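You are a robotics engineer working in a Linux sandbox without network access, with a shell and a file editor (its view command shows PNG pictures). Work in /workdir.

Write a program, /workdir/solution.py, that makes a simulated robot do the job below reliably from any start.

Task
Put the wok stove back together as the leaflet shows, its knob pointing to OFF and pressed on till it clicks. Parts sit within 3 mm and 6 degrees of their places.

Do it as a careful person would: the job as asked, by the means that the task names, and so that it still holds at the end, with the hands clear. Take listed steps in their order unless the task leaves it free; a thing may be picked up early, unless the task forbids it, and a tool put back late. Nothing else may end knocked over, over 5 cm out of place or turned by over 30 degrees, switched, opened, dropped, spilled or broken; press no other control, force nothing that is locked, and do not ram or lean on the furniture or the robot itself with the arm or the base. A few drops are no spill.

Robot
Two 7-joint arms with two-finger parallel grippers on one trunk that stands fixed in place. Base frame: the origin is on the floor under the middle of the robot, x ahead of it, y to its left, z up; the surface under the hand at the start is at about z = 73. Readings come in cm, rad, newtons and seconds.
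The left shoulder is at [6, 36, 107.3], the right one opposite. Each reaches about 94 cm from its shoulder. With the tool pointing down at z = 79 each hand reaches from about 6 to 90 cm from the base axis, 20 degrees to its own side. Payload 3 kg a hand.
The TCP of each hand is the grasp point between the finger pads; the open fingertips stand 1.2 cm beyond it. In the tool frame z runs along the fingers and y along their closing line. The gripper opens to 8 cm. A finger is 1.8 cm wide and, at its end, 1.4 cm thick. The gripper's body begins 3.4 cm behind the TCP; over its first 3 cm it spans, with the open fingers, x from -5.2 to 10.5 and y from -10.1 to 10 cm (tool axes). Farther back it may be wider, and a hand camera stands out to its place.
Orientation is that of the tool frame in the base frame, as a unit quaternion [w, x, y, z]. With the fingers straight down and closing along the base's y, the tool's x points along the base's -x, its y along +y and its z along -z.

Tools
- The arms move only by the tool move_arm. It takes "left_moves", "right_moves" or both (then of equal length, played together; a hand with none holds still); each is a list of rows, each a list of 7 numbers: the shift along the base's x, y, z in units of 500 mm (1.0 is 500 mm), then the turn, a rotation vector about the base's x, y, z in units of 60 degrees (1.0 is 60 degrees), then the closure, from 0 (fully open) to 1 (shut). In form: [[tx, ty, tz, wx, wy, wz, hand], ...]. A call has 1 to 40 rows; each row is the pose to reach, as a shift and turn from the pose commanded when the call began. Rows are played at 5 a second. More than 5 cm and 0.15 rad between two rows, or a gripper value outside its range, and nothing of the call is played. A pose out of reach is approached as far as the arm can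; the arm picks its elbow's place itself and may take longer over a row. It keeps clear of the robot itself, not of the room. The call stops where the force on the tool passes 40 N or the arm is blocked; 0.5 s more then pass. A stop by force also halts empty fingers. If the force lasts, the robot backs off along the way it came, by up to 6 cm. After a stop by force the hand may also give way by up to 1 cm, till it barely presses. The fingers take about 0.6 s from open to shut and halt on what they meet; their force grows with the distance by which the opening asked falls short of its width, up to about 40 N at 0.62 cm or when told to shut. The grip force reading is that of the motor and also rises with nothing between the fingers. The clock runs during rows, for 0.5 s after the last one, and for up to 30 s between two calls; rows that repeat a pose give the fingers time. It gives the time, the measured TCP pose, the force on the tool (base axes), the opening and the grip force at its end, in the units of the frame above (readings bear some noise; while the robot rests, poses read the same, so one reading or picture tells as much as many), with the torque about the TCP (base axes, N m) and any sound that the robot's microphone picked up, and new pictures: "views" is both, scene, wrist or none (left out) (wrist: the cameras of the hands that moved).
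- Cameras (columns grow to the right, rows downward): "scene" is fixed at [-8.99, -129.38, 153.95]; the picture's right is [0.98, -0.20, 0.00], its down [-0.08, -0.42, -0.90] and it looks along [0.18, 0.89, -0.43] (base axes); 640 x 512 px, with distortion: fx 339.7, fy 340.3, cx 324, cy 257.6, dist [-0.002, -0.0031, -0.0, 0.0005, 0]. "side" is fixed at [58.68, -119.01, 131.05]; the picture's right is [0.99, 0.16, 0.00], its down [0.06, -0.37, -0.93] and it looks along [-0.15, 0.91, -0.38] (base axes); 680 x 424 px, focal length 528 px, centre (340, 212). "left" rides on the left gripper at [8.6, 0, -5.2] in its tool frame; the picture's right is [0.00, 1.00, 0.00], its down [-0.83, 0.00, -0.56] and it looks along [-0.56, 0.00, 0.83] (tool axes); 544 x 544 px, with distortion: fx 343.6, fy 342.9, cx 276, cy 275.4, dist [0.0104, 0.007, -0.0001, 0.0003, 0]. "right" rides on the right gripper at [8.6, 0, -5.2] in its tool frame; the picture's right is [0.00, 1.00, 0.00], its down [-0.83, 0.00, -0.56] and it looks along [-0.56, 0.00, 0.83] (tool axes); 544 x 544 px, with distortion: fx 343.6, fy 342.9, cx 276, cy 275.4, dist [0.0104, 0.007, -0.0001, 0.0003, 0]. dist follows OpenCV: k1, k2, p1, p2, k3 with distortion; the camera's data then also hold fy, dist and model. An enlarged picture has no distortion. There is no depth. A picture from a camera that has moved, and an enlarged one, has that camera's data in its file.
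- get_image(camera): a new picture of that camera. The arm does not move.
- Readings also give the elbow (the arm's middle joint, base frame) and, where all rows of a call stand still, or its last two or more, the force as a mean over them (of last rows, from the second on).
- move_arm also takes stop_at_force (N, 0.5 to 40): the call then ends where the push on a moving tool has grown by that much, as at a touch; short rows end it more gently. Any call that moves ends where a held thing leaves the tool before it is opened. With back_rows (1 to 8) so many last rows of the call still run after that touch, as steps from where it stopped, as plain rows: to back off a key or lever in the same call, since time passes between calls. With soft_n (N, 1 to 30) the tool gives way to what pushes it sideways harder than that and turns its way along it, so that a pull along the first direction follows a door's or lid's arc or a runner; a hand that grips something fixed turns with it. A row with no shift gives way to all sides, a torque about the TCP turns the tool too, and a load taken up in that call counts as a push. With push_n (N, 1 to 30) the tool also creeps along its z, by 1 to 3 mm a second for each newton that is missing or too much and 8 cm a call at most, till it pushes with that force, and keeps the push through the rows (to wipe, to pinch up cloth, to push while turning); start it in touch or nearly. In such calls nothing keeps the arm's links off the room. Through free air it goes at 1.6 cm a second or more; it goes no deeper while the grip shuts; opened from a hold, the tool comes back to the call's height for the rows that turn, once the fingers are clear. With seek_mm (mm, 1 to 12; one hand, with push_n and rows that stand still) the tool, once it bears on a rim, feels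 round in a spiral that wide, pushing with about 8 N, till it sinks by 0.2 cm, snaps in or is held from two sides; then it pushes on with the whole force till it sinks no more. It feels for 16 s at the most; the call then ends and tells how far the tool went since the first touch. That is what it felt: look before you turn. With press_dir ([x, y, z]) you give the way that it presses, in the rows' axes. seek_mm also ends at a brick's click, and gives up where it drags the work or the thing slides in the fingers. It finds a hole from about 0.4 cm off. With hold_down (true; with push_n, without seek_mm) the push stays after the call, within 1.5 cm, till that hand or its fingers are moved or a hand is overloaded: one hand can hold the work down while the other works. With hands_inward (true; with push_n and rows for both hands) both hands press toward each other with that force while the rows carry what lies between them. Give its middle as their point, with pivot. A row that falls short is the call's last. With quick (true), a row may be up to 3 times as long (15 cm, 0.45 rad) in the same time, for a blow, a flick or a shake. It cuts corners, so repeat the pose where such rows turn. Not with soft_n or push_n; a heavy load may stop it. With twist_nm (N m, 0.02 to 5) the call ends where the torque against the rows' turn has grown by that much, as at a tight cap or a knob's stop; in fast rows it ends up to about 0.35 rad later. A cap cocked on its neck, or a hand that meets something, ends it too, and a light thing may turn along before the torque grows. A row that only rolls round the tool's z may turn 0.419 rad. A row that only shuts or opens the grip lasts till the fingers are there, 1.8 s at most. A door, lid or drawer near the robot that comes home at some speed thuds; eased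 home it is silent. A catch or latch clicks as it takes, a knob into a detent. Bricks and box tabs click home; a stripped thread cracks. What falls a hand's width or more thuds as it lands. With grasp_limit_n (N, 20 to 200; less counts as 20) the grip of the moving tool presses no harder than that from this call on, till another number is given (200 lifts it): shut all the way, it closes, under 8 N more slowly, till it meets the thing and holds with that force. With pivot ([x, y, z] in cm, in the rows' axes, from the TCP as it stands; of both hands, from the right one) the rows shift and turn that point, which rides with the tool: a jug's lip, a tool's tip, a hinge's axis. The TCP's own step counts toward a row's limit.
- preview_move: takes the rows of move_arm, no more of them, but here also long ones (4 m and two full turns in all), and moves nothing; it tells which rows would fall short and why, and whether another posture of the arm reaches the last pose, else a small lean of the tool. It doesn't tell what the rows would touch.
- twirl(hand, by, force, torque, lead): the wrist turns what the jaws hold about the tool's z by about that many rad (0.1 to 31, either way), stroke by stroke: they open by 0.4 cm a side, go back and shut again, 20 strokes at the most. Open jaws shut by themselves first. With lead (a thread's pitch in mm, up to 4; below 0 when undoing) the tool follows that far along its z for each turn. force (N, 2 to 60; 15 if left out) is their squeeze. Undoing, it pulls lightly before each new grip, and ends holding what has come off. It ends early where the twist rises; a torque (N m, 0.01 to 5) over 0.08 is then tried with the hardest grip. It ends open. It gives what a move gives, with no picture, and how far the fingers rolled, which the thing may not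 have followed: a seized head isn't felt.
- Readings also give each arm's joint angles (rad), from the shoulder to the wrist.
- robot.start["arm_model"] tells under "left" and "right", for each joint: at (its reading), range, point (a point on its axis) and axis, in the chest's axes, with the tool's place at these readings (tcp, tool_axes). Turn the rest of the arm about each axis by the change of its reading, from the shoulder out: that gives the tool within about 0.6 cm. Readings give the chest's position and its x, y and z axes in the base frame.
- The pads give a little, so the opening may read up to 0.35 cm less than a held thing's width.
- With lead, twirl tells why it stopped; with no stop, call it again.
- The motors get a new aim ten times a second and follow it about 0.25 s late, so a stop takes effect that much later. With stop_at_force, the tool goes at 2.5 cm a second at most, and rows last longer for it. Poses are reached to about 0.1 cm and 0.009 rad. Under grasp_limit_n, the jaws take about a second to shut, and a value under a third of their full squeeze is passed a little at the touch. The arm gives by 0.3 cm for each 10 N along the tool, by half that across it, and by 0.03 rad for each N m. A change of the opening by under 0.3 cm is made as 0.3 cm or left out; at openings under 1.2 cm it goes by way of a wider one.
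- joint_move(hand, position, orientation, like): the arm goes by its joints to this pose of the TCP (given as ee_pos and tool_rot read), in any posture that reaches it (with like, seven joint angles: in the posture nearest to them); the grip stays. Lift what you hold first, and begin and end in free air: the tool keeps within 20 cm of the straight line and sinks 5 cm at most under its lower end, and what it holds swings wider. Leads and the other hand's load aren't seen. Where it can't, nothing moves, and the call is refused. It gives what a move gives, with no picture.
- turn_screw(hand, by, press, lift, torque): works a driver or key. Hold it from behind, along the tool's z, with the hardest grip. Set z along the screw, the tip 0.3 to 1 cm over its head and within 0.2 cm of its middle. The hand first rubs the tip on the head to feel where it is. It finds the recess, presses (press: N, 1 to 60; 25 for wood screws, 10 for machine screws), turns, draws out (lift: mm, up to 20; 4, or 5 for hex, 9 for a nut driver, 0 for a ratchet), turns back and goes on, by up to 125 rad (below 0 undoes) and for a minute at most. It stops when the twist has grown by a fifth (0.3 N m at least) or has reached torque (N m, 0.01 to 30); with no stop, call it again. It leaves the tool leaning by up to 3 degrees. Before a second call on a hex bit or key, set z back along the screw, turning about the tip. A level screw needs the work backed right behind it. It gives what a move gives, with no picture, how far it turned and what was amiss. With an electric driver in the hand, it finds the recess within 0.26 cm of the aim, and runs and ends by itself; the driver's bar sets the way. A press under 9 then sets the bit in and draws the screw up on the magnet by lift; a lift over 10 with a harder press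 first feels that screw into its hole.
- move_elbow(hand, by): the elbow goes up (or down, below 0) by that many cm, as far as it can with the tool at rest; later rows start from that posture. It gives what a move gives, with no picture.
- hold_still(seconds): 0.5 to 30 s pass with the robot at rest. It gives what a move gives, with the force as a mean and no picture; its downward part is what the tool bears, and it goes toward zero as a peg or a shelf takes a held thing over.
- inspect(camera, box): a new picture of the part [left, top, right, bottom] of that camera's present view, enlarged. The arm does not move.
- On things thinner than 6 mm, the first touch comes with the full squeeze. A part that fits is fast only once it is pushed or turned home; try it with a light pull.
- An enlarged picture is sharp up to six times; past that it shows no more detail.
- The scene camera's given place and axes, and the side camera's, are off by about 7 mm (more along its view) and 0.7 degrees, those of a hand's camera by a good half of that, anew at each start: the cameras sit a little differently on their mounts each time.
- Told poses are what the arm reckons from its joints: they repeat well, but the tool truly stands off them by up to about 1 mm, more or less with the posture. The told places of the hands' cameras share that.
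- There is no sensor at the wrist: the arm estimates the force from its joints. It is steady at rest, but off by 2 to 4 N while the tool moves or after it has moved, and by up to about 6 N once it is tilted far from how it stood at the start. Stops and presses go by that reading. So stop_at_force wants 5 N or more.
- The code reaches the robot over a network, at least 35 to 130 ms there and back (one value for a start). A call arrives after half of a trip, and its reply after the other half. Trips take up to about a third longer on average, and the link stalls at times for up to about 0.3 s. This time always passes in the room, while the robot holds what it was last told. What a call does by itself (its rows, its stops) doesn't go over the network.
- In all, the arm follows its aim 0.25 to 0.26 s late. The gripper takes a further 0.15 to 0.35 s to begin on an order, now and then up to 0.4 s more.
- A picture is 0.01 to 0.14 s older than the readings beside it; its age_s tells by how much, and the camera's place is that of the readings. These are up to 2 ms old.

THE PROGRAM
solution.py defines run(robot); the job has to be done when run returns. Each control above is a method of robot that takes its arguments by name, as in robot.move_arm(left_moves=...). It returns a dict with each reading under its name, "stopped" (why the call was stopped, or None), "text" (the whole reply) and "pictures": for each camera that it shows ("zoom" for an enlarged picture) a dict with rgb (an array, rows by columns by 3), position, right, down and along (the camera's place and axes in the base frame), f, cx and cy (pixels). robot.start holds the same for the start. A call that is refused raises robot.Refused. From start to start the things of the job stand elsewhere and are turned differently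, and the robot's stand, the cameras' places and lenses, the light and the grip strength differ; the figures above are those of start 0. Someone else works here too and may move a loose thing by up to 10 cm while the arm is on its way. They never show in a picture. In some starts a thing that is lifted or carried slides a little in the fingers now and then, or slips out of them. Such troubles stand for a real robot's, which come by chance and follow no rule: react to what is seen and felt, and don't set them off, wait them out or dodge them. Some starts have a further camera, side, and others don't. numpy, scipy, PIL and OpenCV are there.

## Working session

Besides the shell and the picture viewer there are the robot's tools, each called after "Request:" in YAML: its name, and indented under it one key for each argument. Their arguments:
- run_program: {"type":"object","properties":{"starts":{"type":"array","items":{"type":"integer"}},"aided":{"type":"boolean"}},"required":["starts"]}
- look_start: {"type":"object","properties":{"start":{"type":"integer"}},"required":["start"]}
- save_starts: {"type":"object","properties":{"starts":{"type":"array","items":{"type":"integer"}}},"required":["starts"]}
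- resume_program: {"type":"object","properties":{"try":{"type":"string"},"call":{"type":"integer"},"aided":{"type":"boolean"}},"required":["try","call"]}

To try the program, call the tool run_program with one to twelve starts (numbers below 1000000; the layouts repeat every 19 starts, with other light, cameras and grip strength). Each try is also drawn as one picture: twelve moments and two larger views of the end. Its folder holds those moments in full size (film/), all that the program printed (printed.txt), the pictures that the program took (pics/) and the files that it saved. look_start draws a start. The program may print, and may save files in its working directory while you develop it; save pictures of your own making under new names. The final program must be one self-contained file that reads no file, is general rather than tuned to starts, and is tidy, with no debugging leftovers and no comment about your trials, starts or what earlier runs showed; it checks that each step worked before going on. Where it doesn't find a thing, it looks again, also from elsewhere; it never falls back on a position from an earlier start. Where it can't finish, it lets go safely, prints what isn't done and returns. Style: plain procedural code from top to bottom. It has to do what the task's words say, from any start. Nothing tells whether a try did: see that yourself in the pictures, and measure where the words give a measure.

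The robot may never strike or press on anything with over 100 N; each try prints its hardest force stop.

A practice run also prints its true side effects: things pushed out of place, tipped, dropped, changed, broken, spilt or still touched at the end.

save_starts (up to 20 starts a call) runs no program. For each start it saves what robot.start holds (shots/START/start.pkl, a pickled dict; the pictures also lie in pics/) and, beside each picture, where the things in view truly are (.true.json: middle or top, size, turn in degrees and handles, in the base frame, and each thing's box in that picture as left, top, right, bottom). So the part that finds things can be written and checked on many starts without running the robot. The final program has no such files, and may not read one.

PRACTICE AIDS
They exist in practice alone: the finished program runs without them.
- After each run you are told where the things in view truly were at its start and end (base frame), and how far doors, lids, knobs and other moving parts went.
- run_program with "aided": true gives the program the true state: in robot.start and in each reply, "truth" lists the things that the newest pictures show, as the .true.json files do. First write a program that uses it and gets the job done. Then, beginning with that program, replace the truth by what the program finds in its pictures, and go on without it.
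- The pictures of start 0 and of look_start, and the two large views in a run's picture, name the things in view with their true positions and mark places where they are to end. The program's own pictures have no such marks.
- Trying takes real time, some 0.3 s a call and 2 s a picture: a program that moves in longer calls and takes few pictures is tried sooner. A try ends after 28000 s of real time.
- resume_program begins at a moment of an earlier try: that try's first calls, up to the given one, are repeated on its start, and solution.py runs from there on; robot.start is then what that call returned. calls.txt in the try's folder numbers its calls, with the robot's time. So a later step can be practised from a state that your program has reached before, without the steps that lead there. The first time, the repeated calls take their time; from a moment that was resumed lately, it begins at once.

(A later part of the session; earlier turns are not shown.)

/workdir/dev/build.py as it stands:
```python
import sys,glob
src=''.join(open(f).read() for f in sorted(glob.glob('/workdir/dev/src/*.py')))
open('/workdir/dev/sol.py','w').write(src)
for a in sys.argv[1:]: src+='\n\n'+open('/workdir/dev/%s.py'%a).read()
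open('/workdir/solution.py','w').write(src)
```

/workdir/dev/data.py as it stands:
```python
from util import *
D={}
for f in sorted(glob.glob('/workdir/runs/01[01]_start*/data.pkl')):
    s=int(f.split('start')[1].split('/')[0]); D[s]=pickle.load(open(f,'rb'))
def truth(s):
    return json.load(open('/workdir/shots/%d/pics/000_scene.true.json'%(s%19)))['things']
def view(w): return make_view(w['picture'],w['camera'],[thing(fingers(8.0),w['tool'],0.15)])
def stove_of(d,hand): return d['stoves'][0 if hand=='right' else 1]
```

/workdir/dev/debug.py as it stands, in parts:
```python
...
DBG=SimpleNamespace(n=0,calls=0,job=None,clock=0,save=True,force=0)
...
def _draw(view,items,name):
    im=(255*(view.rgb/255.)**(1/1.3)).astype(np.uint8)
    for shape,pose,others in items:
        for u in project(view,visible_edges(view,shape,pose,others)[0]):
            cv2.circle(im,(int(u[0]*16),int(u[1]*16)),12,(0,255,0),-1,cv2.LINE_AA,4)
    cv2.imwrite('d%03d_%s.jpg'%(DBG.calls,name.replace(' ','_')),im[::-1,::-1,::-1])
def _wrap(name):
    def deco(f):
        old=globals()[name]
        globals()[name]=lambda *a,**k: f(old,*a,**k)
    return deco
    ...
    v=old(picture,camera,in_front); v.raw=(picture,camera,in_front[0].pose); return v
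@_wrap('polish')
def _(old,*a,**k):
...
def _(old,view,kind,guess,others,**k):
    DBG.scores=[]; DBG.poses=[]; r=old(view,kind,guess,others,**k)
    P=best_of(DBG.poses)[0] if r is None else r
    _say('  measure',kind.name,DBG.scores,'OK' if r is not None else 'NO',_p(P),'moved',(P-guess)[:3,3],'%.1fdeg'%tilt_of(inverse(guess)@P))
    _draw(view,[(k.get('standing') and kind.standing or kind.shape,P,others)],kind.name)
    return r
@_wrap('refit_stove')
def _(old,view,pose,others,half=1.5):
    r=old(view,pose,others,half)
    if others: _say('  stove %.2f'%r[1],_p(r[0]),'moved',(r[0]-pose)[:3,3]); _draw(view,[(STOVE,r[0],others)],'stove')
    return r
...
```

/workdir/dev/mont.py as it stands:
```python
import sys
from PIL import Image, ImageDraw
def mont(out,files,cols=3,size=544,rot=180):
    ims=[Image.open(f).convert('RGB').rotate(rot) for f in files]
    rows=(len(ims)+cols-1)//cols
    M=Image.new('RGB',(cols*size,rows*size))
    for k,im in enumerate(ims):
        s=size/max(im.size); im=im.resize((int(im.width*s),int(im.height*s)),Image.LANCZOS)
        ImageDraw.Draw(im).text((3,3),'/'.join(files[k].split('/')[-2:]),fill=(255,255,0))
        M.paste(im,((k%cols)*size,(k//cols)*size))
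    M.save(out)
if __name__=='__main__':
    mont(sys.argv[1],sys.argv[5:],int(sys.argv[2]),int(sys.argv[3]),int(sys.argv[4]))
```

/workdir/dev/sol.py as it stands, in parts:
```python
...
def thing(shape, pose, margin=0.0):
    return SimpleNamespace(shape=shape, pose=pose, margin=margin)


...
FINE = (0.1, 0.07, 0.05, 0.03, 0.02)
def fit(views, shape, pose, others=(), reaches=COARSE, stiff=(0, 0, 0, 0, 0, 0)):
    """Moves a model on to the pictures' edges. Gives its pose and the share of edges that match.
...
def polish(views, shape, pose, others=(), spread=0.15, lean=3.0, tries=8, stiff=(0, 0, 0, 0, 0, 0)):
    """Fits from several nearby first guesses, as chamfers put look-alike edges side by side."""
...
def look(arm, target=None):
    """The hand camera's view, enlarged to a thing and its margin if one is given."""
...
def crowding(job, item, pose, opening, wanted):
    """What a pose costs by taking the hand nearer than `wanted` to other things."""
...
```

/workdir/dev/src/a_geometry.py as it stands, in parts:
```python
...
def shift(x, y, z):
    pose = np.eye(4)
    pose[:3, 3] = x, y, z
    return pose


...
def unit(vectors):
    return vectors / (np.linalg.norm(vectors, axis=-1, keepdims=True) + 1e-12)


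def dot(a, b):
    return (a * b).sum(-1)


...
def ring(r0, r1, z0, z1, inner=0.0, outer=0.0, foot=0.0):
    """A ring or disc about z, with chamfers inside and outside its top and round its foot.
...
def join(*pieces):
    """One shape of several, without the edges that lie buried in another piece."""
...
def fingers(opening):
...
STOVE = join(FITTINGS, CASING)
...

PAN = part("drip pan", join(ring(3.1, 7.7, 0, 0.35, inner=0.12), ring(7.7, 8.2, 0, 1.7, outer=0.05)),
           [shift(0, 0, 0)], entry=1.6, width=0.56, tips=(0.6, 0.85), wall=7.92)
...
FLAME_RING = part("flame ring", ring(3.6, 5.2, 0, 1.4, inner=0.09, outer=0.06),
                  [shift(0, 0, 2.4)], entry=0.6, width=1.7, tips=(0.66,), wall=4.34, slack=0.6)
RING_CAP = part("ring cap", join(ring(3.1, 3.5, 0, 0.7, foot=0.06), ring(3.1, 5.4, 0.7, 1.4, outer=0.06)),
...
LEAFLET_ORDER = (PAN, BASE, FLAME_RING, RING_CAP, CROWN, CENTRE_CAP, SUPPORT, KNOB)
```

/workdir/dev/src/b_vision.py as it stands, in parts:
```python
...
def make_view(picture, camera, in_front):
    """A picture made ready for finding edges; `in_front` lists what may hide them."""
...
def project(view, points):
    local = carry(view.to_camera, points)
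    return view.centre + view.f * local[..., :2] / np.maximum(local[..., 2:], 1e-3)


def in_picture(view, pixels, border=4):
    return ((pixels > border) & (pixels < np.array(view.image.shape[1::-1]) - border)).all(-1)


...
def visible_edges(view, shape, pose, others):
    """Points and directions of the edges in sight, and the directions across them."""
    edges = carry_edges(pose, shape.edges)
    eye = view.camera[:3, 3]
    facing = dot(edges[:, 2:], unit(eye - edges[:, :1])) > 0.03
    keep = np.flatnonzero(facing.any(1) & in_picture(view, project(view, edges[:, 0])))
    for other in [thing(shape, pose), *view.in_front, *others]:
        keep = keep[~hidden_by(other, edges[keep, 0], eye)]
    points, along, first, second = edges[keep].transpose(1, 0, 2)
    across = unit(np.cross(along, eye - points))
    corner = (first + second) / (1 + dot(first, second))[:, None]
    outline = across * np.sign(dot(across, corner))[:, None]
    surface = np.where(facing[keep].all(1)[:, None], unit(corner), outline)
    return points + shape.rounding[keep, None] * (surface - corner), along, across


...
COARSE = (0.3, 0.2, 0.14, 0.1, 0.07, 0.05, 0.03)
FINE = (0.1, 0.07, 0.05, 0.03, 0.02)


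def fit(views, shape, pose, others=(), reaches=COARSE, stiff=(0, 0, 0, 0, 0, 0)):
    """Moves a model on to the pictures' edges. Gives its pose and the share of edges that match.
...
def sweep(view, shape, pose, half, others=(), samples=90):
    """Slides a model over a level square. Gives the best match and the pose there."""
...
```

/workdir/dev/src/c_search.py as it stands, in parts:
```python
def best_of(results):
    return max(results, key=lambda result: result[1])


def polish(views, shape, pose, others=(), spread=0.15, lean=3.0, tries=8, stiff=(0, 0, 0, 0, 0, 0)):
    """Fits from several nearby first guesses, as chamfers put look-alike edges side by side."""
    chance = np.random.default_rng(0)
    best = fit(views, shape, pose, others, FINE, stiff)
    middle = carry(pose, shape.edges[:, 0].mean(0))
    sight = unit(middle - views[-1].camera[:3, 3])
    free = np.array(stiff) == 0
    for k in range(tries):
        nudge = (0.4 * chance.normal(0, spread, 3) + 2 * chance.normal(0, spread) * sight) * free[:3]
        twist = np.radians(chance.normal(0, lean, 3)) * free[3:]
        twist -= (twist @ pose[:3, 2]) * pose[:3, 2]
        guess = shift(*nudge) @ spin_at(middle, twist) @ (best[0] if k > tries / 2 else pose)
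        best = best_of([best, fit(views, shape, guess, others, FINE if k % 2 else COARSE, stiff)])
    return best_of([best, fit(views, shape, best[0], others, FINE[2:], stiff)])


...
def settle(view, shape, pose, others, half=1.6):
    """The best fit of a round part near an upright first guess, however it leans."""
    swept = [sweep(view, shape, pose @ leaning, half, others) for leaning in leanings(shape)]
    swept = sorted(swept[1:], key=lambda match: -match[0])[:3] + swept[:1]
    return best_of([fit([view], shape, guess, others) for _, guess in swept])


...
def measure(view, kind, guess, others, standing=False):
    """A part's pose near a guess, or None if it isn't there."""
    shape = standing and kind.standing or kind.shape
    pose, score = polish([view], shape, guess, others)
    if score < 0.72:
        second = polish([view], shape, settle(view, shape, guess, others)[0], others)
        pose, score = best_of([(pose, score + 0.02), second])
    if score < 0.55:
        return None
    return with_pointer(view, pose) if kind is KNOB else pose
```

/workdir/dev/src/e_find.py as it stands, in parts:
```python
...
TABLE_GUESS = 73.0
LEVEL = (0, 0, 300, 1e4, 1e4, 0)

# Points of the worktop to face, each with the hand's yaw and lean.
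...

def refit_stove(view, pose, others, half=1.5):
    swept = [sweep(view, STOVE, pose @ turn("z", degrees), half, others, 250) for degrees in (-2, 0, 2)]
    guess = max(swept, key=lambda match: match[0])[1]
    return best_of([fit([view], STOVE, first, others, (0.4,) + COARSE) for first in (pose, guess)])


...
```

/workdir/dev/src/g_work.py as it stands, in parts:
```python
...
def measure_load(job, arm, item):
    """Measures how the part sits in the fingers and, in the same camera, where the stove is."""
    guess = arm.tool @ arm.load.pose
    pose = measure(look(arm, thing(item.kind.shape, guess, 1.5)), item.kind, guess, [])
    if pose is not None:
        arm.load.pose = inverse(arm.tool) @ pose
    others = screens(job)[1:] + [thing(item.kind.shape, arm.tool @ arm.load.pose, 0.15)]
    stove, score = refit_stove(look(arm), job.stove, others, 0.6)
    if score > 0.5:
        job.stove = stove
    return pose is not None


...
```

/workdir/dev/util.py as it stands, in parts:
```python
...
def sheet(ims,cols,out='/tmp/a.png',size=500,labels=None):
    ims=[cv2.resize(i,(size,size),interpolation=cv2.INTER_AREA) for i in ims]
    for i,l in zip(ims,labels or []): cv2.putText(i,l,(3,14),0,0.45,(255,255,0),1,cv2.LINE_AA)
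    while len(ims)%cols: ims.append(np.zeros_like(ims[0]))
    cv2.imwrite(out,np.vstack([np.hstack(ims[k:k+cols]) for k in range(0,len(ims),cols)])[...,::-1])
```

```bash
cd /workdir/dev; cat > t9.py <<'E'
from data import *
def pan(foot=0,z0=0,r=7.7,floor=0.35,rin=7.7): return join(ring(3.1, r, 0, floor, inner=0.12), ring(rin, 8.2, z0, 1.7, outer=0.05,foot=foot))
C={'old':pan(),'foot.2':pan(.2),'foot.35':pan(.35),'foot.5':pan(.49),'z.35':pan(0,.35),'z.2':pan(0,.2),'z.5':pan(0,.5),'fl.2':pan(0,.35,floor=.2),'fl.5':pan(0,.35,floor=.5),'rin7.8':pan(0,.35,r=7.8,rin=7.8),'rin7.6':pan(0,.35,r=7.6,rin=7.6)}
S_=[];ims=[]
for s,d in list(D.items())[:10]:
    for w in d['views']:
        if w['kind']!='drip pan': continue
        v=view(w); S=stove_of(d,w['hand']); c=np.array(w['truth']['centre']); others=[thing(STOVE,S)]
        P,sc=polish([v],PAN.shape,shift(c[0],c[1],S[2,3]-7),others)
        S_.append([fit([v],sh,P,others,FINE)[1] for sh in C.values()])
        ims.append(np.ascontiguousarray(v.rgb[::-1,::-1]))
print(list(C)); print(np.array(S_)); print(np.mean(S_,0))
sheet(ims[:6],3,size=544)
E
OMP_NUM_THREADS=1 python3 t9.py
```

```text
['old', 'foot.2', 'foot.35', 'foot.5', 'z.35', 'z.2', 'z.5', 'fl.2', 'fl.5', 'rin7.8', 'rin7.6']
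[[0.67 0.65 0.69 0.66 0.62 0.65 0.62 0.53 0.65 0.55 0.54]
 [0.69 0.65 0.71 0.67 0.66 0.65 0.63 0.58 0.66 0.55 0.52]
 [0.63 0.64 0.66 0.62 0.6  0.64 0.6  0.54 0.64 0.52 0.46]
 [0.68 0.64 0.68 0.62 0.61 0.64 0.6  0.55 0.66 0.57 0.5 ]
 [0.7  0.66 0.7  0.67 0.65 0.66 0.63 0.56 0.68 0.58 0.54]
 [0.64 0.62 0.65 0.61 0.57 0.62 0.56 0.51 0.6  0.5  0.49]
 [0.65 0.62 0.67 0.62 0.61 0.62 0.58 0.54 0.61 0.51 0.5 ]
 [0.67 0.64 0.71 0.66 0.65 0.64 0.63 0.61 0.72 0.55 0.53]
 [0.7  0.67 0.72 0.67 0.64 0.67 0.63 0.57 0.68 0.58 0.55]
 [0.72 0.69 0.74 0.69 0.66 0.69 0.65 0.57 0.7  0.56 0.52]]
[0.67 0.65 0.69 0.65 0.63 0.65 0.61 0.56 0.66 0.55 0.52]
```

View /tmp/a.png

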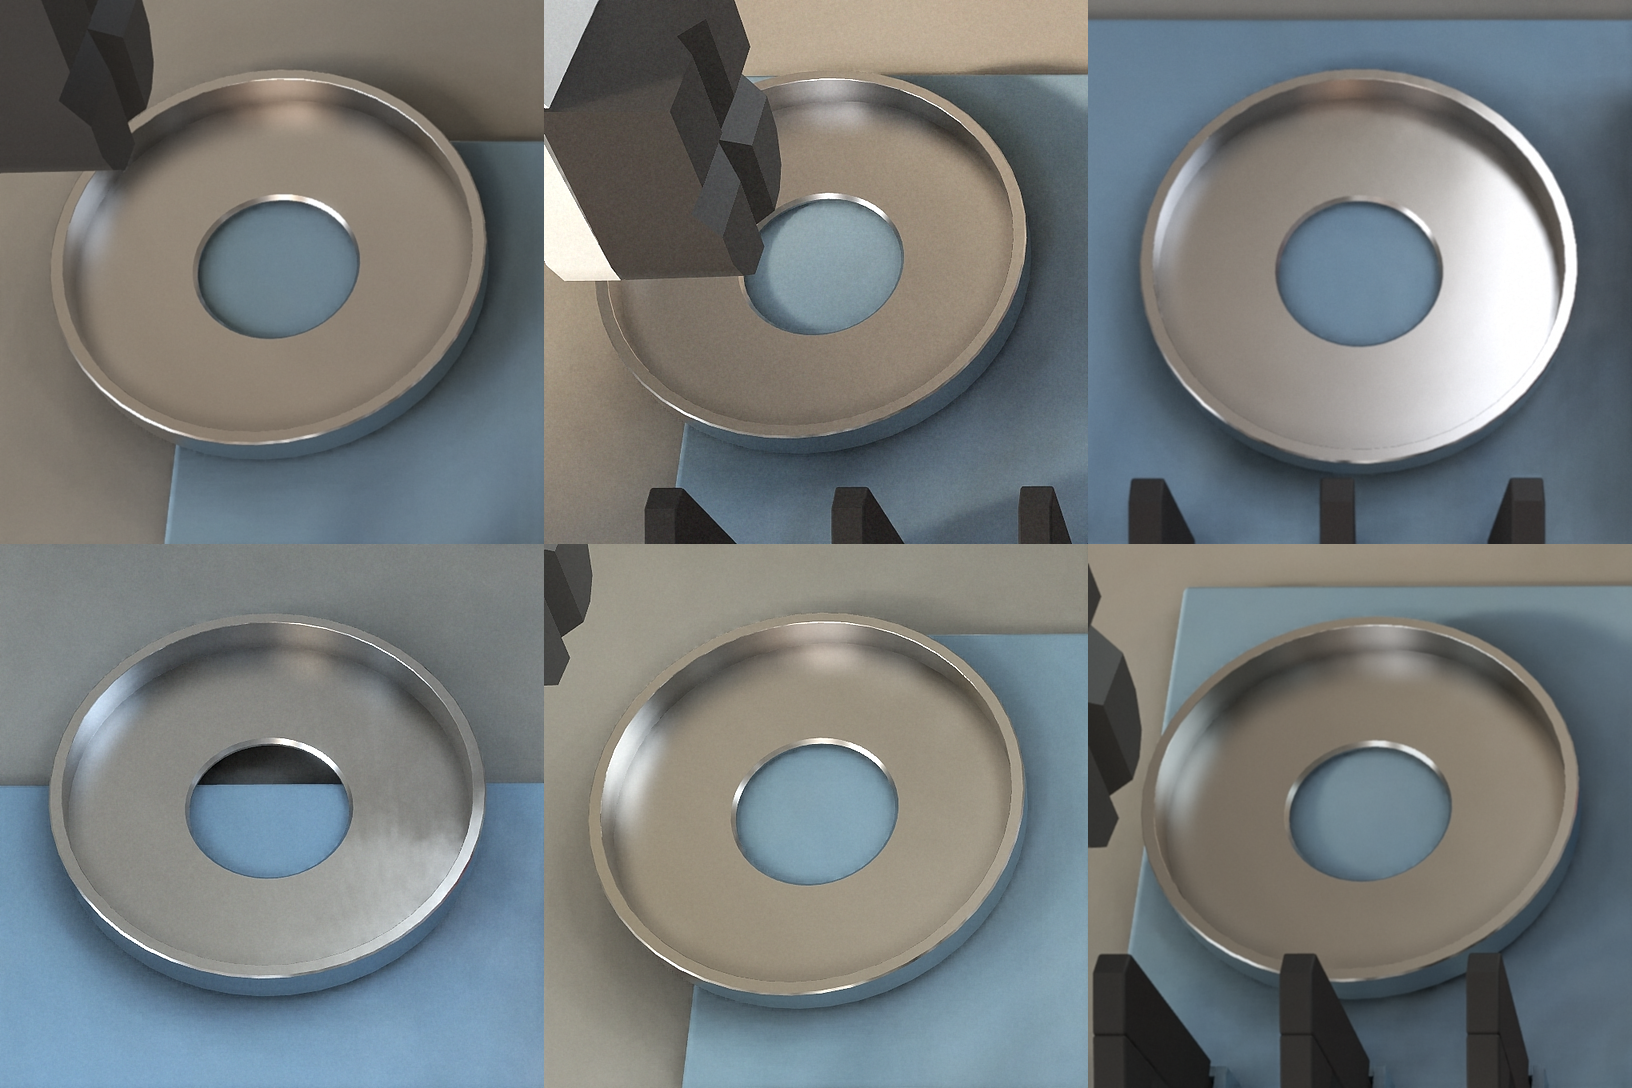

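```bash
cd /workdir/dev; python3 - <<'E'
import re
def sub(f,a,b,n=1):
    s=open(f).read(); assert a in s,(f,a); open(f,'w').write(s.replace(a,b) if n==0 else s.replace(a,b,n))
sub('src/a_geometry.py','tips=(0.66,)','tips=(0.72,)')
sub('src/a_geometry.py','ring(7.7, 8.2, 0, 1.7, outer=0.05)','ring(7.7, 8.2, 0, 1.7, outer=0.05, foot=0.35)')
sub('src/b_vision.py','''    keep = np.flatnonzero(facing.any(1) & in_picture(view, project(view, edges[:, 0])))
''','''    end_on = abs(dot(edges[:, 1], unit(eye - edges[:, 0]))) > 0.95
    keep = np.flatnonzero(facing.any(1) & ~end_on & in_picture(view, project(view, edges[:, 0])))
''')
sub('src/b_vision.py','''FINE = (0.1, 0.07, 0.05, 0.03, 0.02)
''','''FINE = (0.1, 0.07, 0.05, 0.03, 0.02)
FREE = (0, 0, 0, 0, 0, 0)
LEVEL = (0, 0, 300, 3e4, 3e4, 0)
''')
sub('src/b_vision.py','stiff=(0, 0, 0, 0, 0, 0)','stiff=FREE')
sub('src/c_search.py','stiff=(0, 0, 0, 0, 0, 0)','stiff=FREE')
sub('src/e_find.py','LEVEL = (0, 0, 300, 1e4, 1e4, 0)\n','')
sub('src/c_search.py','''    shape = standing and kind.standing or kind.shape
    pose, score = polish([view], shape, guess, others)
    if score < 0.72:
        second = polish([view], shape, settle(view, shape, guess, others)[0], others)
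        pose, score = best_of([(pose, score + 0.02), second])
''','''    in_holder = standing and kind.standing is not None
    shape, stiff = (kind.standing, LEVEL) if in_holder else (kind.shape, FREE)
    pose, score = polish([view], shape, guess, others, stiff=stiff)
    if score < 0.72:
        guess = sweep(view, shape, guess, 1.6, others)[1] if in_holder else settle(view, shape, guess, others)[0]
        pose, score = best_of([(pose, score + 0.02), polish([view], shape, guess, others, stiff=stiff)])
''')
sub('src/e_find.py','''def refit_stove(view, pose, others, half=1.5):''','''def refit_stove(view, pose, others, half, stiff=FREE):''')
sub('src/e_find.py','''(0.4,) + COARSE) for first''','''(0.4,) + COARSE, stiff) for first''')
sub('src/g_work.py','refit_stove(look(arm), job.stove, others, 0.6)','refit_stove(look(arm), job.stove, others, 0.6, LEVEL)')
sub('debug.py','''def _(old,view,pose,others,half=1.5):
    r=old(view,pose,others,half)''','''def _(old,view,pose,others,*a):
    r=old(view,pose,others,*a)
    if others: _keep(view,'stove',pose,r[0],others)''')
sub('debug.py','''def _wrap(name):''','''_NAMES={id(v):k for k,v in list(globals().items()) if k.isupper() and hasattr(v,'edges')}
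_NAMES.update({id(k.shape):k.name for k in LEAFLET_ORDER})
def _keep(view,name,guess,pose,others,**k):
    p=view.raw[0]; q={a:p[a] for a in('f','cx','cy')}; q['png']=cv2.imencode('.png',p['rgb'])[1]
    arm=DBG.arm
    pickle.dump(dict(picture=q,camera=view.camera,tool=arm.tool,opening=arm.opening,hand=arm.hand,name=name,guess=guess,pose=pose,held=arm.load is not None,
        others=[(_NAMES.get(id(o.shape)),o.pose,o.margin) for o in others],**k),open('v%03d_%s.pkl'%(DBG.calls,name.replace(' ','_')),'wb'))
def _wrap(name):''')
sub('debug.py','''    _draw(view,[(k.get(''','''    _keep(view,kind.name,guess,P,others,standing=k.get('standing',False),score=max(DBG.scores))
    _draw(view,[(k.get(''')
sub('debug.py','''@_wrap('polish')''','''@_wrap('look')
def _(old,arm,*a,**k): DBG.arm=arm; return old(arm,*a,**k)
@_wrap('polish')''')
E
cat >> util.py <<'E'
SHAPES={k:v for k,v in vars(sol).items() if k.isupper() and hasattr(v,'edges')}; SHAPES.update({k.name:k.shape for k in LEAFLET_ORDER})
KINDS={k.name:k for k in LEAFLET_ORDER}
def load(f):
    w=SimpleNamespace(**pickle.load(open(f,'rb'))); w.file=f
    w.picture['rgb']=cv2.imdecode(w.picture['png'],1)
    w.view=make_view(w.picture,w.camera,[thing(fingers(round(w.opening,1)),w.tool,0.15)])
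    w.others=[thing(SHAPES[n],p,m) for n,p,m in w.others if n in SHAPES]
    return w
E
cd ..; python3 dev/build.py debug; df -h /workdir | tail -1
```

```text
/dev/vda        252G  2.4G   79G   3% /
```

Request:
run_program:
  starts: [0]

```text
start 0: the program ran to its end; ended at 206 s after 130 calls; force stops 0; side effects: st flame is still touched; picture: runs/013_start0/film.png
truly, at the start (base frame, cm): drip pan middle [78.1, 34.7, 75.0], turned -81.0 degrees; burner base middle [77.8, -22.5, 76.5], turned -90.0 degrees; flame ring middle [77.8, -35.5, 74.9], turned -90.0 degrees; ring cap middle [63.8, -35.5, 74.9], turned -90.0 degrees; burner crown middle [67.7, -23.9, 75.5], turned -13.0 degrees; centre cap middle [49.0, -16.9, 74.0], turned 98.0 degrees; wok support middle [58.6, 34.0, 78.8], turned 0.0 degrees; wok support middle [58.6, 28.5, 78.8], turned 0.0 degrees; wok support middle [58.6, 23.0, 78.8], turned 0.0 degrees; wok support middle [58.6, 17.5, 78.8], turned 0.0 degrees; gas knob middle [46.9, -31.5, 74.2], turned 93.0 degrees; wok stove middle [67.9, -2.0, 78.6], turned -90.0 degrees; stove leaflet middle [94.3, -32.0, 86.3], turned -90.0 degrees; blue draining board middle [67.3, -2.0, 74.5], turned -90.0 degrees
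truly, at the end (base frame, cm): drip pan middle [69.1, -2.0, 82.0], turned -76.0 degrees; burner base middle [69.1, -1.9, 83.6], turned -90.0 degrees; flame ring middle [40.0, -37.6, 106.8], turned -90.0 degrees; ring cap middle [63.8, -35.5, 74.9], turned -90.0 degrees; burner crown middle [67.7, -23.9, 75.5], turned -13.0 degrees; centre cap middle [49.0, -16.9, 74.0], turned 98.0 degrees; wok support middle [58.6, 34.0, 78.8], turned 0.0 degrees; wok support middle [58.6, 28.5, 78.8], turned 0.0 degrees; wok support middle [58.6, 23.0, 78.8], turned 0.0 degrees; wok support middle [58.6, 17.5, 78.8], turned 0.0 degrees; gas knob middle [46.9, -31.5, 74.2], turned 93.0 degrees
[0.   7.92 1.8 ] reach 7.7 (0.1s)
[65 107s]   measure drip pan [0.7, 0.69] OK [78.03 34.62 74.23] t0.1 h0.9 moved [-0.13  0.03  0.03] 0.2deg
[65 107s] plan drip pan left cost 0.0 yaw 1 lean 0 [0.   7.92 1.8 ] reach 7.6 (0.1s)
[68 111s]   measure drip pan [0.68, 0.68] OK [78.06 34.62 74.23] t0.2 h2.4 moved [ 0.03 -0.    0.01] 0.1deg
[72 118s] PICKED drip pan 0.29
[75 123s]   measure drip pan [0.68, 0.7] OK [69.55 -2.17 83.93] t0.2 h8.1 moved [ 0.51 -0.08 -0.02] 0.4deg
[76 123s]   stove 0.71 [69.04 -2.07 81.26] t0.1 h-0.1 moved [-0.02  0.02  0.  ]
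[79 126s]   measure drip pan [0.69, 0.68] OK [69.03 -2.09 83.89] t0.1 h9.6 moved [0.01 0.01 0.03] 0.1deg
[80 126s]   stove 0.72 [69.07 -2.12 81.26] t0.1 h-0.1 moved [ 0.03 -0.05  0.  ]
[86 135s] lower short 0.06 off [ 0.01 -0.02  0.06] yaw 2 reach 11.6
[91 141s]   measure drip pan [0.72, 0.72] OK [69.05 -2.17 81.31] t0.3 h10.7 moved [-0.   0.   0.1] 0.2deg
[91 141s] SEATED drip pan [-0.02 -0.05  0.05] t0.4 h10.8
[91 141s] plan burner base right cost 0.0 yaw 0 lean 0 [0.  0.  4.3] reach 7.0 (0.0s)
[95 152s]   measure burner base [0.83] OK [ 77.84 -22.54  74.26] t0.1 h-0.1 moved [-0.14 -0.18  0.06] 0.1deg
[95 152s] plan burner base right cost 0.0 yaw -0 lean 0 [ 0.  -0.   4.3] reach 7.2 (0.0s)
[98 155s]   measure burner base [0.82] OK [ 77.85 -22.55  74.24] t0.2 h0.0 moved [ 0.   -0.02 -0.02] 0.0deg
[102 162s] PICKED burner base 2.16
[105 166s]   measure burner base [0.83] OK [69.09 -2.19 83.92] t0.7 h-0.1 moved [ 0.02 -0.02  0.05] 0.7deg
[106 166s]   stove 0.91 [69.13 -2.03 81.26] t0.1 h0.3 moved [0.06 0.09 0.  ]
[109 172s] lower short 0.01 off [0.05 0.01 0.01] yaw 1 reach 8.9
[114 178s]   measure burner base [0.83] OK [69.19 -2.   81.34] t0.2 h0.3 moved [-0.    0.01  0.07] 0.2deg
[114 178s] SEATED burner base [ 0.06  0.03 -0.03] t0.1 h0.0
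[114 178s] plan flame ring right cost 0.8 yaw 0 lean 0 [-0.   -4.34  1.92] reach 7.7 (0.3s)
[117 184s]   measure flame ring [0.76] OK [ 77.83 -35.52  74.26] t0.3 h0.3 moved [-0.21 -0.14  0.07] 0.2deg
[117 184s] plan flame ring right cost 0.8 yaw 0 lean 0 [ 0.   -4.34  1.92] reach 8.0 (0.3s)
[120 188s]   measure flame ring [0.74] OK [ 77.82 -35.53  74.27] t0.1 h0.4 moved [-0.01 -0.01  0.02] 0.2deg
[124 194s] PICKED flame ring 1.66
[127 199s]   measure flame ring [0.77] OK [69.11 -2.14 85.27] t0.7 h0.0 moved [-0.02 -0.07  0.04] 0.7deg
[128 199s]   stove 0.87 [69.07 -2.   81.26] t0.1 h0.5 moved [-0.06  0.03  0.  ]
Not done: the flame ring would not go into its seat
[130 206s] cpu 25
```

```bash
cd /workdir/dev; cat > ed.py <<'E'
def sub(f,a,b,n=1):
    import glob
    f=glob.glob('/workdir/dev/src/%s*'%f)[0] if len(f)==1 else '/workdir/dev/'+f
    s=open(f).read(); assert a in s,(f,a); assert n==0 or s.count(a)==1,(f,a,s.count(a)); open(f,'w').write(s.replace(a,b))
E
python3 - <<'E'
from ed import sub
sub('f','''def crowding(job, item, pose, opening, wanted):
    """What a pose costs by taking the hand nearer than `wanted` to other things."""''','''def crowding(job, item, pose, opening, least):
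    """What a pose costs by taking the hand near other things; nearer than `least` won't do."""''')
sub('f','standing) < 0.12:','standing) < least:')
sub('f','5 * max(wanted - beside, 0)','5 * max(0.8 - beside, 0)')
sub('f','slack, before, limit=np.inf):','slack, before, limit=np.inf, least=0.12):')
sub('f','item.kind.width + slack, 0.8)','item.kind.width + slack, least)')
sub('g','kind.slack, arm.aim)','kind.slack, arm.aim, least=-0.15)')
E
cd ..; python3 dev/build.py debug
```

```text
(no output)
```

Request:
run_program:
  starts: [0]

```text
start 0: the program ran to its end; ended at 357 s after 242 calls; force stops 0; side effects: st cap is still touched; picture: runs/014_start0/film.png
truly, at the start (base frame, cm): drip pan middle [78.1, 34.7, 75.0], turned -81.0 degrees; burner base middle [77.8, -22.5, 76.5], turned -90.0 degrees; flame ring middle [77.8, -35.5, 74.9], turned -90.0 degrees; ring cap middle [63.8, -35.5, 74.9], turned -90.0 degrees; burner crown middle [67.7, -23.9, 75.5], turned -13.0 degrees; centre cap middle [49.0, -16.9, 74.0], turned 98.0 degrees; wok support middle [58.6, 34.0, 78.8], turned 0.0 degrees; wok support middle [58.6, 28.5, 78.8], turned 0.0 degrees; wok support middle [58.6, 23.0, 78.8], turned 0.0 degrees; wok support middle [58.6, 17.5, 78.8], turned 0.0 degrees; gas knob middle [46.9, -31.5, 74.2], turned 93.0 degrees; wok stove middle [67.9, -2.0, 78.6], turned -90.0 degrees; stove leaflet middle [94.3, -32.0, 86.3], turned -90.0 degrees; blue draining board middle [67.3, -2.0, 74.5], turned -90.0 degrees
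truly, at the end (base frame, cm): drip pan middle [69.2, -2.0, 82.0], turned -79.0 degrees; burner base middle [69.1, -2.0, 83.6], turned -89.0 degrees; flame ring middle [69.0, -1.9, 84.3], turned -89.0 degrees; ring cap middle [69.0, -1.9, 85.0], turned -90.0 degrees; burner crown middle [40.5, -41.9, 104.9], turned 168.0 degrees; centre cap middle [40.1, -42.0, 106.6], turned -81.0 degrees; wok support middle [58.6, 34.0, 78.8], turned 0.0 degrees; wok support middle [58.6, 28.5, 78.8], turned 0.0 degrees; wok support middle [58.6, 23.0, 78.8], turned 0.0 degrees; wok support middle [58.6, 17.5, 78.8], turned 0.0 degrees; gas knob middle [46.9, -31.5, 74.2], turned 93.0 degrees
n [0.88] OK [69.16 -2.05 84.26] t0.2 h0.6 moved [-0.02 -0.03  0.13] 0.2deg
[185 282s] SEATED burner crown [-0.02 -0.05  0.03] t0.2 h0.3
[185 282s] plan centre cap right cost 3.4 yaw 179 lean 10 [0.   0.   2.09] reach 36.8 (1.7s)
[189 291s]   measure centre cap [0.95] OK [ 49.06 -16.84  73.24] t12.9 h-0.7 moved [-0.15  0.04  0.08] 0.2deg
[189 291s] plan centre cap right cost 2.2 yaw 179 lean 10 [0.   0.   2.09] reach 36.9 (0.9s)
[192 295s]   measure centre cap [0.83] OK [ 49.08 -16.83  73.21] t13.0 h-1.1 moved [ 0.02  0.01 -0.03] 0.1deg
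[196 302s] PICKED centre cap 4.51
[199 307s]   measure centre cap [0.86] OK [69.17 -2.08 87.86] t0.4 h-1.3 moved [ 0.   -0.05  0.07] 0.0deg
[200 307s]   stove 0.86 [69.1  -1.95 81.25] t0.1 h0.3 moved [-0.08  0.05  0.  ]
[206 314s] STOP stopped in row 8 (right hand): the force on the tool changed by as much as was asked; the commanded pose now lies on the row's line, as far along as the tool got {'right': [0.4, 0.1, -1.0]}
[206 314s] lower short 0.49 off [ 0.04 -0.02  0.49] yaw 179 reach 12.0
[210 318s]   measure centre cap [0.86] OK [69.11 -1.92 87.78] t0.1 h-1.4 moved [-0.02  0.04 -0.03] 0.1deg
[211 318s]   stove 0.86 [69.08 -1.93 81.25] t0.1 h0.3 moved [-0.02  0.01  0.  ]
[216 325s] STOP stopped in row 8 (right hand): the force on the tool changed by as much as was asked; the commanded pose now lies on the row's line, as far along as the tool got {'right': [1.0, 1.8, -2.6]}
[216 325s] lower short 0.45 off [0.04 0.01 0.45] yaw 164 reach 11.5
[220 328s]   measure centre cap [0.84] OK [69.11 -1.92 87.81] t0.3 h-16.5 moved [ 0.03 -0.03 -0.  ] 0.1deg
[221 328s]   stove 0.83 [69.13 -1.93 81.25] t0.1 h0.3 moved [ 0.05  0.   -0.  ]
[227 336s] STOP stopped in row 8 (right hand): the force on the tool changed by as much as was asked; the commanded pose now lies on the row's line, as far along as the tool got {'right': [-0.5, -0.3, -0.2]}
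[227 336s] lower short 0.32 off [-0.01  0.06  0.32] yaw 164 reach 11.5
[231 340s]   measure centre cap [0.86] OK [69.14 -1.92 87.82] t0.2 h-16.3 moved [-0.   -0.01 -0.01] 0.0deg
[232 340s]   stove 0.83 [69.13 -1.94 81.25] t0.1 h0.3 moved [-0.   -0.01 -0.  ]
[238 347s] STOP stopped in row 8 (right hand): the force on the tool changed by as much as was asked; the commanded pose now lies on the row's line, as far along as the tool got {'right': [-0.1, 0.0, -1.5]}
[238 347s] lower short 0.33 off [ 0.03 -0.    0.33] yaw 164 reach 11.5
Not done: the centre cap would not go into its seat
[242 357s] cpu 35
```

```bash
cd /workdir; tail -n +18 runs/014_start0/printed.txt | grep -v "^\[[0-9]* [0-9]*s\] plan" | cut -c1-170 | head -90; python3 dev/mont.py /tmp/a.png 4 400 0 runs/014_start0/d1[6-9]*.jpg runs/014_start0/d2[0-2]*.jpg
```

```text
[53 93s] calibrated left [69.07 -2.09 81.25] t0.1 h-0.1 [ 0.11 -0.03 -0.73]
[53 93s] survey (66, 22, 0, -15)
[57 98s]   measure drip pan [0.69, 0.69] OK [78.18 34.6  74.14] t0.2 h0.2 moved [ 0.31  0.37 -0.11] 0.2deg
[58 98s]   measure wok support [0.8] OK [59.74 17.39 74.25] t0.0 h-0.2 moved [ 0.06 -0.19 -0.  ] 0.0deg
[59 98s]   measure wok support [0.63, 0.63] OK [59.75 33.89 74.25] t0.0 h0.2 moved [ 0.07  0.   -0.  ] 0.0deg
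[60 98s]   measure wok support [0.65, 0.65] OK [59.75 28.4  74.25] t0.0 h0.2 moved [ 0.07 -0.13 -0.  ] 0.0deg
[60 98s] missing []
[63 106s]   measure drip pan [0.7, 0.69] OK [78.04 34.61 74.23] t0.1 h-1.2 moved [-0.13  0.01  0.09] 0.3deg
[66 111s]   measure drip pan [0.68, 0.67] OK [78.06 34.6  74.22] t0.2 h-0.5 moved [ 0.02 -0.01 -0.02] 0.2deg
[70 118s] PICKED drip pan 0.29
[73 123s]   measure drip pan [0.67, 0.67] OK [69.2  -2.26 83.91] t0.5 h0.7 moved [ 0.13 -0.1   0.06] 0.5deg
[74 123s]   stove 0.68 [69.08 -2.14 81.25] t0.1 h-0.2 moved [ 0.02 -0.05  0.  ]
[80 132s] lower short 0.04 off [0.02 0.03 0.04] yaw -0 reach 10.8
[85 138s]   measure drip pan [0.72] OK [69.14 -2.14 81.28] t0.3 h-0.5 moved [ 0.05 -0.02  0.05] 0.3deg
[85 138s] SEATED drip pan [0.06 0.   0.03] t0.3 h-0.3
[89 148s]   measure burner base [0.83] OK [ 77.86 -22.55  74.21] t0.1 h0.0 moved [-0.12 -0.22  0.01] 0.1deg
[92 152s]   measure burner base [0.82] OK [ 77.86 -22.55  74.26] t0.1 h0.8 moved [ 0.   -0.    0.05] 0.0deg
[96 158s] PICKED burner base 2.16
[99 162s]   measure burner base [0.84] OK [69.1  -2.21 83.84] t0.2 h0.0 moved [-0.01 -0.06  0.  ] 0.1deg
[100 162s]   stove 0.90 [69.13 -2.02 81.25] t0.1 h0.3 moved [0.05 0.12 0.  ]
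[106 171s] lower short 0.03 off [ 0.03 -0.05  0.03] yaw 1 reach 8.9
[111 177s]   measure burner base [0.83] OK [69.23 -2.09 81.34] t0.2 h0.5 moved [ 0.05 -0.01  0.08] 0.2deg
[111 177s] SEATED burner base [ 0.09 -0.07 -0.01] t0.1 h0.2
[114 183s]   measure flame ring [0.75] OK [ 77.84 -35.55  74.24] t0.3 h0.4 moved [-0.21 -0.19  0.05] 0.2deg
[117 187s]   measure flame ring [0.75] OK [ 77.84 -35.56  74.26] t0.1 h0.5 moved [-0.01 -0.    0.02] 0.2deg
[121 194s] PICKED flame ring 1.66
[124 199s]   measure flame ring [0.77] OK [69.05 -2.18 85.21] t0.4 h-0.1 moved [-0.07 -0.1  -0.01] 0.2deg
[125 199s]   stove 0.89 [69.05 -2.01 81.25] t0.1 h0.6 moved [-0.08  0.02  0.  ]
[130 205s] lower short 0.01 off [0.02 0.   0.01] yaw 1 reach 10.9
[135 211s]   measure flame ring [0.86] OK [69.03 -2.02 83.63] t0.2 h0.4 moved [0.01 0.01 0.1 ] 0.3deg
[135 211s] SEATED flame ring [-0.01 -0.01 -0.02] t0.2 h-0.2
[138 217s]   measure ring cap [0.85] OK [ 63.85 -35.55  74.23] t0.2 h0.5 moved [-0.15 -0.12 -0.01] 0.1deg
[141 222s]   measure ring cap [0.84] OK [ 63.83 -35.56  74.27] t0.2 h1.1 moved [-0.02 -0.02  0.04] 0.2deg
[145 229s] PICKED ring cap 2.38
[148 234s]   measure ring cap [0.79] OK [68.99 -2.09 86.02] t0.3 h0.3 moved [ 0.   -0.07 -0.03] 0.1deg
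[149 234s]   stove 0.88 [69.08 -2.   81.25] t0.1 h0.5 moved [0.03 0.   0.  ]
[155 242s] lower short 0.01 off [-0.   -0.01  0.01] yaw 1 reach 10.9
[160 248s]   measure ring cap [0.81] OK [69.04 -2.01 84.35] t0.2 h0.3 moved [-0.05  0.    0.12] 0.1deg
[160 248s] SEATED ring cap [-0.04 -0.   -0.  ] t0.2 h-0.3
[163 252s]   measure burner crown [0.81] OK [ 67.8  -23.92  74.26] t0.3 h0.4 moved [-0.06 -0.13  0.07] 0.3deg
[166 256s]   measure burner crown [0.83] OK [ 67.77 -23.91  74.26] t0.1 h0.3 moved [-0.02  0.01 -0.01] 0.3deg
[170 262s] PICKED burner crown 3.94
[173 267s]   measure burner crown [0.93] OK [69.06 -2.07 87.08] t0.1 h0.5 moved [ 0.05  0.01 -0.03] 0.3deg
[174 267s]   stove 0.88 [69.18 -2.   81.25] t0.1 h0.3 moved [ 0.1  0.  -0. ]
[180 276s] lower short 0.02 off [ 0.01 -0.    0.02] yaw 60 reach 9.1
[185 282s]   measure burner crown [0.88] OK [69.16 -2.05 84.26] t0.2 h0.6 moved [-0.02 -0.03  0.13] 0.2deg
[185 282s] SEATED burner crown [-0.02 -0.05  0.03] t0.2 h0.3
[189 291s]   measure centre cap [0.95] OK [ 49.06 -16.84  73.24] t12.9 h-0.7 moved [-0.15  0.04  0.08] 0.2deg
[192 295s]   measure centre cap [0.83] OK [ 49.08 -16.83  73.21] t13.0 h-1.1 moved [ 0.02  0.01 -0.03] 0.1deg
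[196 302s] PICKED centre cap 4.51
[199 307s]   measure centre cap [0.86] OK [69.17 -2.08 87.86] t0.4 h-1.3 moved [ 0.   -0.05  0.07] 0.0deg
[200 307s]   stove 0.86 [69.1  -1.95 81.25] t0.1 h0.3 moved [-0.08  0.05  0.  ]
[206 314s] STOP stopped in row 8 (right hand): the force on the tool changed by as much as was asked; the commanded pose now lies on the row's line, as far along as the t
[206 314s] lower short 0.49 off [ 0.04 -0.02  0.49] yaw 179 reach 12.0
[210 318s]   measure centre cap [0.86] OK [69.11 -1.92 87.78] t0.1 h-1.4 moved [-0.02  0.04 -0.03] 0.1deg
[211 318s]   stove 0.86 [69.08 -1.93 81.25] t0.1 h0.3 moved [-0.02  0.01  0.  ]
[216 325s] STOP stopped in row 8 (right hand): the force on the tool changed by as much as was asked; the commanded pose now lies on the row's line, as far along as the t
[216 325s] lower short 0.45 off [0.04 0.01 0.45] yaw 164 reach 11.5
[220 328s]   measure centre cap [0.84] OK [69.11 -1.92 87.81] t0.3 h-16.5 moved [ 0.03 -0.03 -0.  ] 0.1deg
[221 328s]   stove 0.83 [69.13 -1.93 81.25] t0.1 h0.3 moved [ 0.05  0.   -0.  ]
[227 336s] STOP stopped in row 8 (right hand): the force on the tool changed by as much as was asked; the commanded pose now lies on the row's line, as far along as the t
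[227 336s] lower short 0.32 off [-0.01  0.06  0.32] yaw 164 reach 11.5
[231 340s]   measure centre cap [0.86] OK [69.14 -1.92 87.82] t0.2 h-16.3 moved [-0.   -0.01 -0.01] 0.0deg
[232 340s]   stove 0.83 [69.13 -1.94 81.25] t0.1 h0.3 moved [-0.   -0.01 -0.  ]
[238 347s] STOP stopped in row 8 (right hand): the force on the tool changed by as much as was asked; the commanded pose now lies on the row's line, as far along as the t
[238 347s] lower short 0.33 off [ 0.03 -0.    0.33] yaw 164 reach 11.5
Not done: the centre cap would not go into its seat
[242 357s] cpu 35
```

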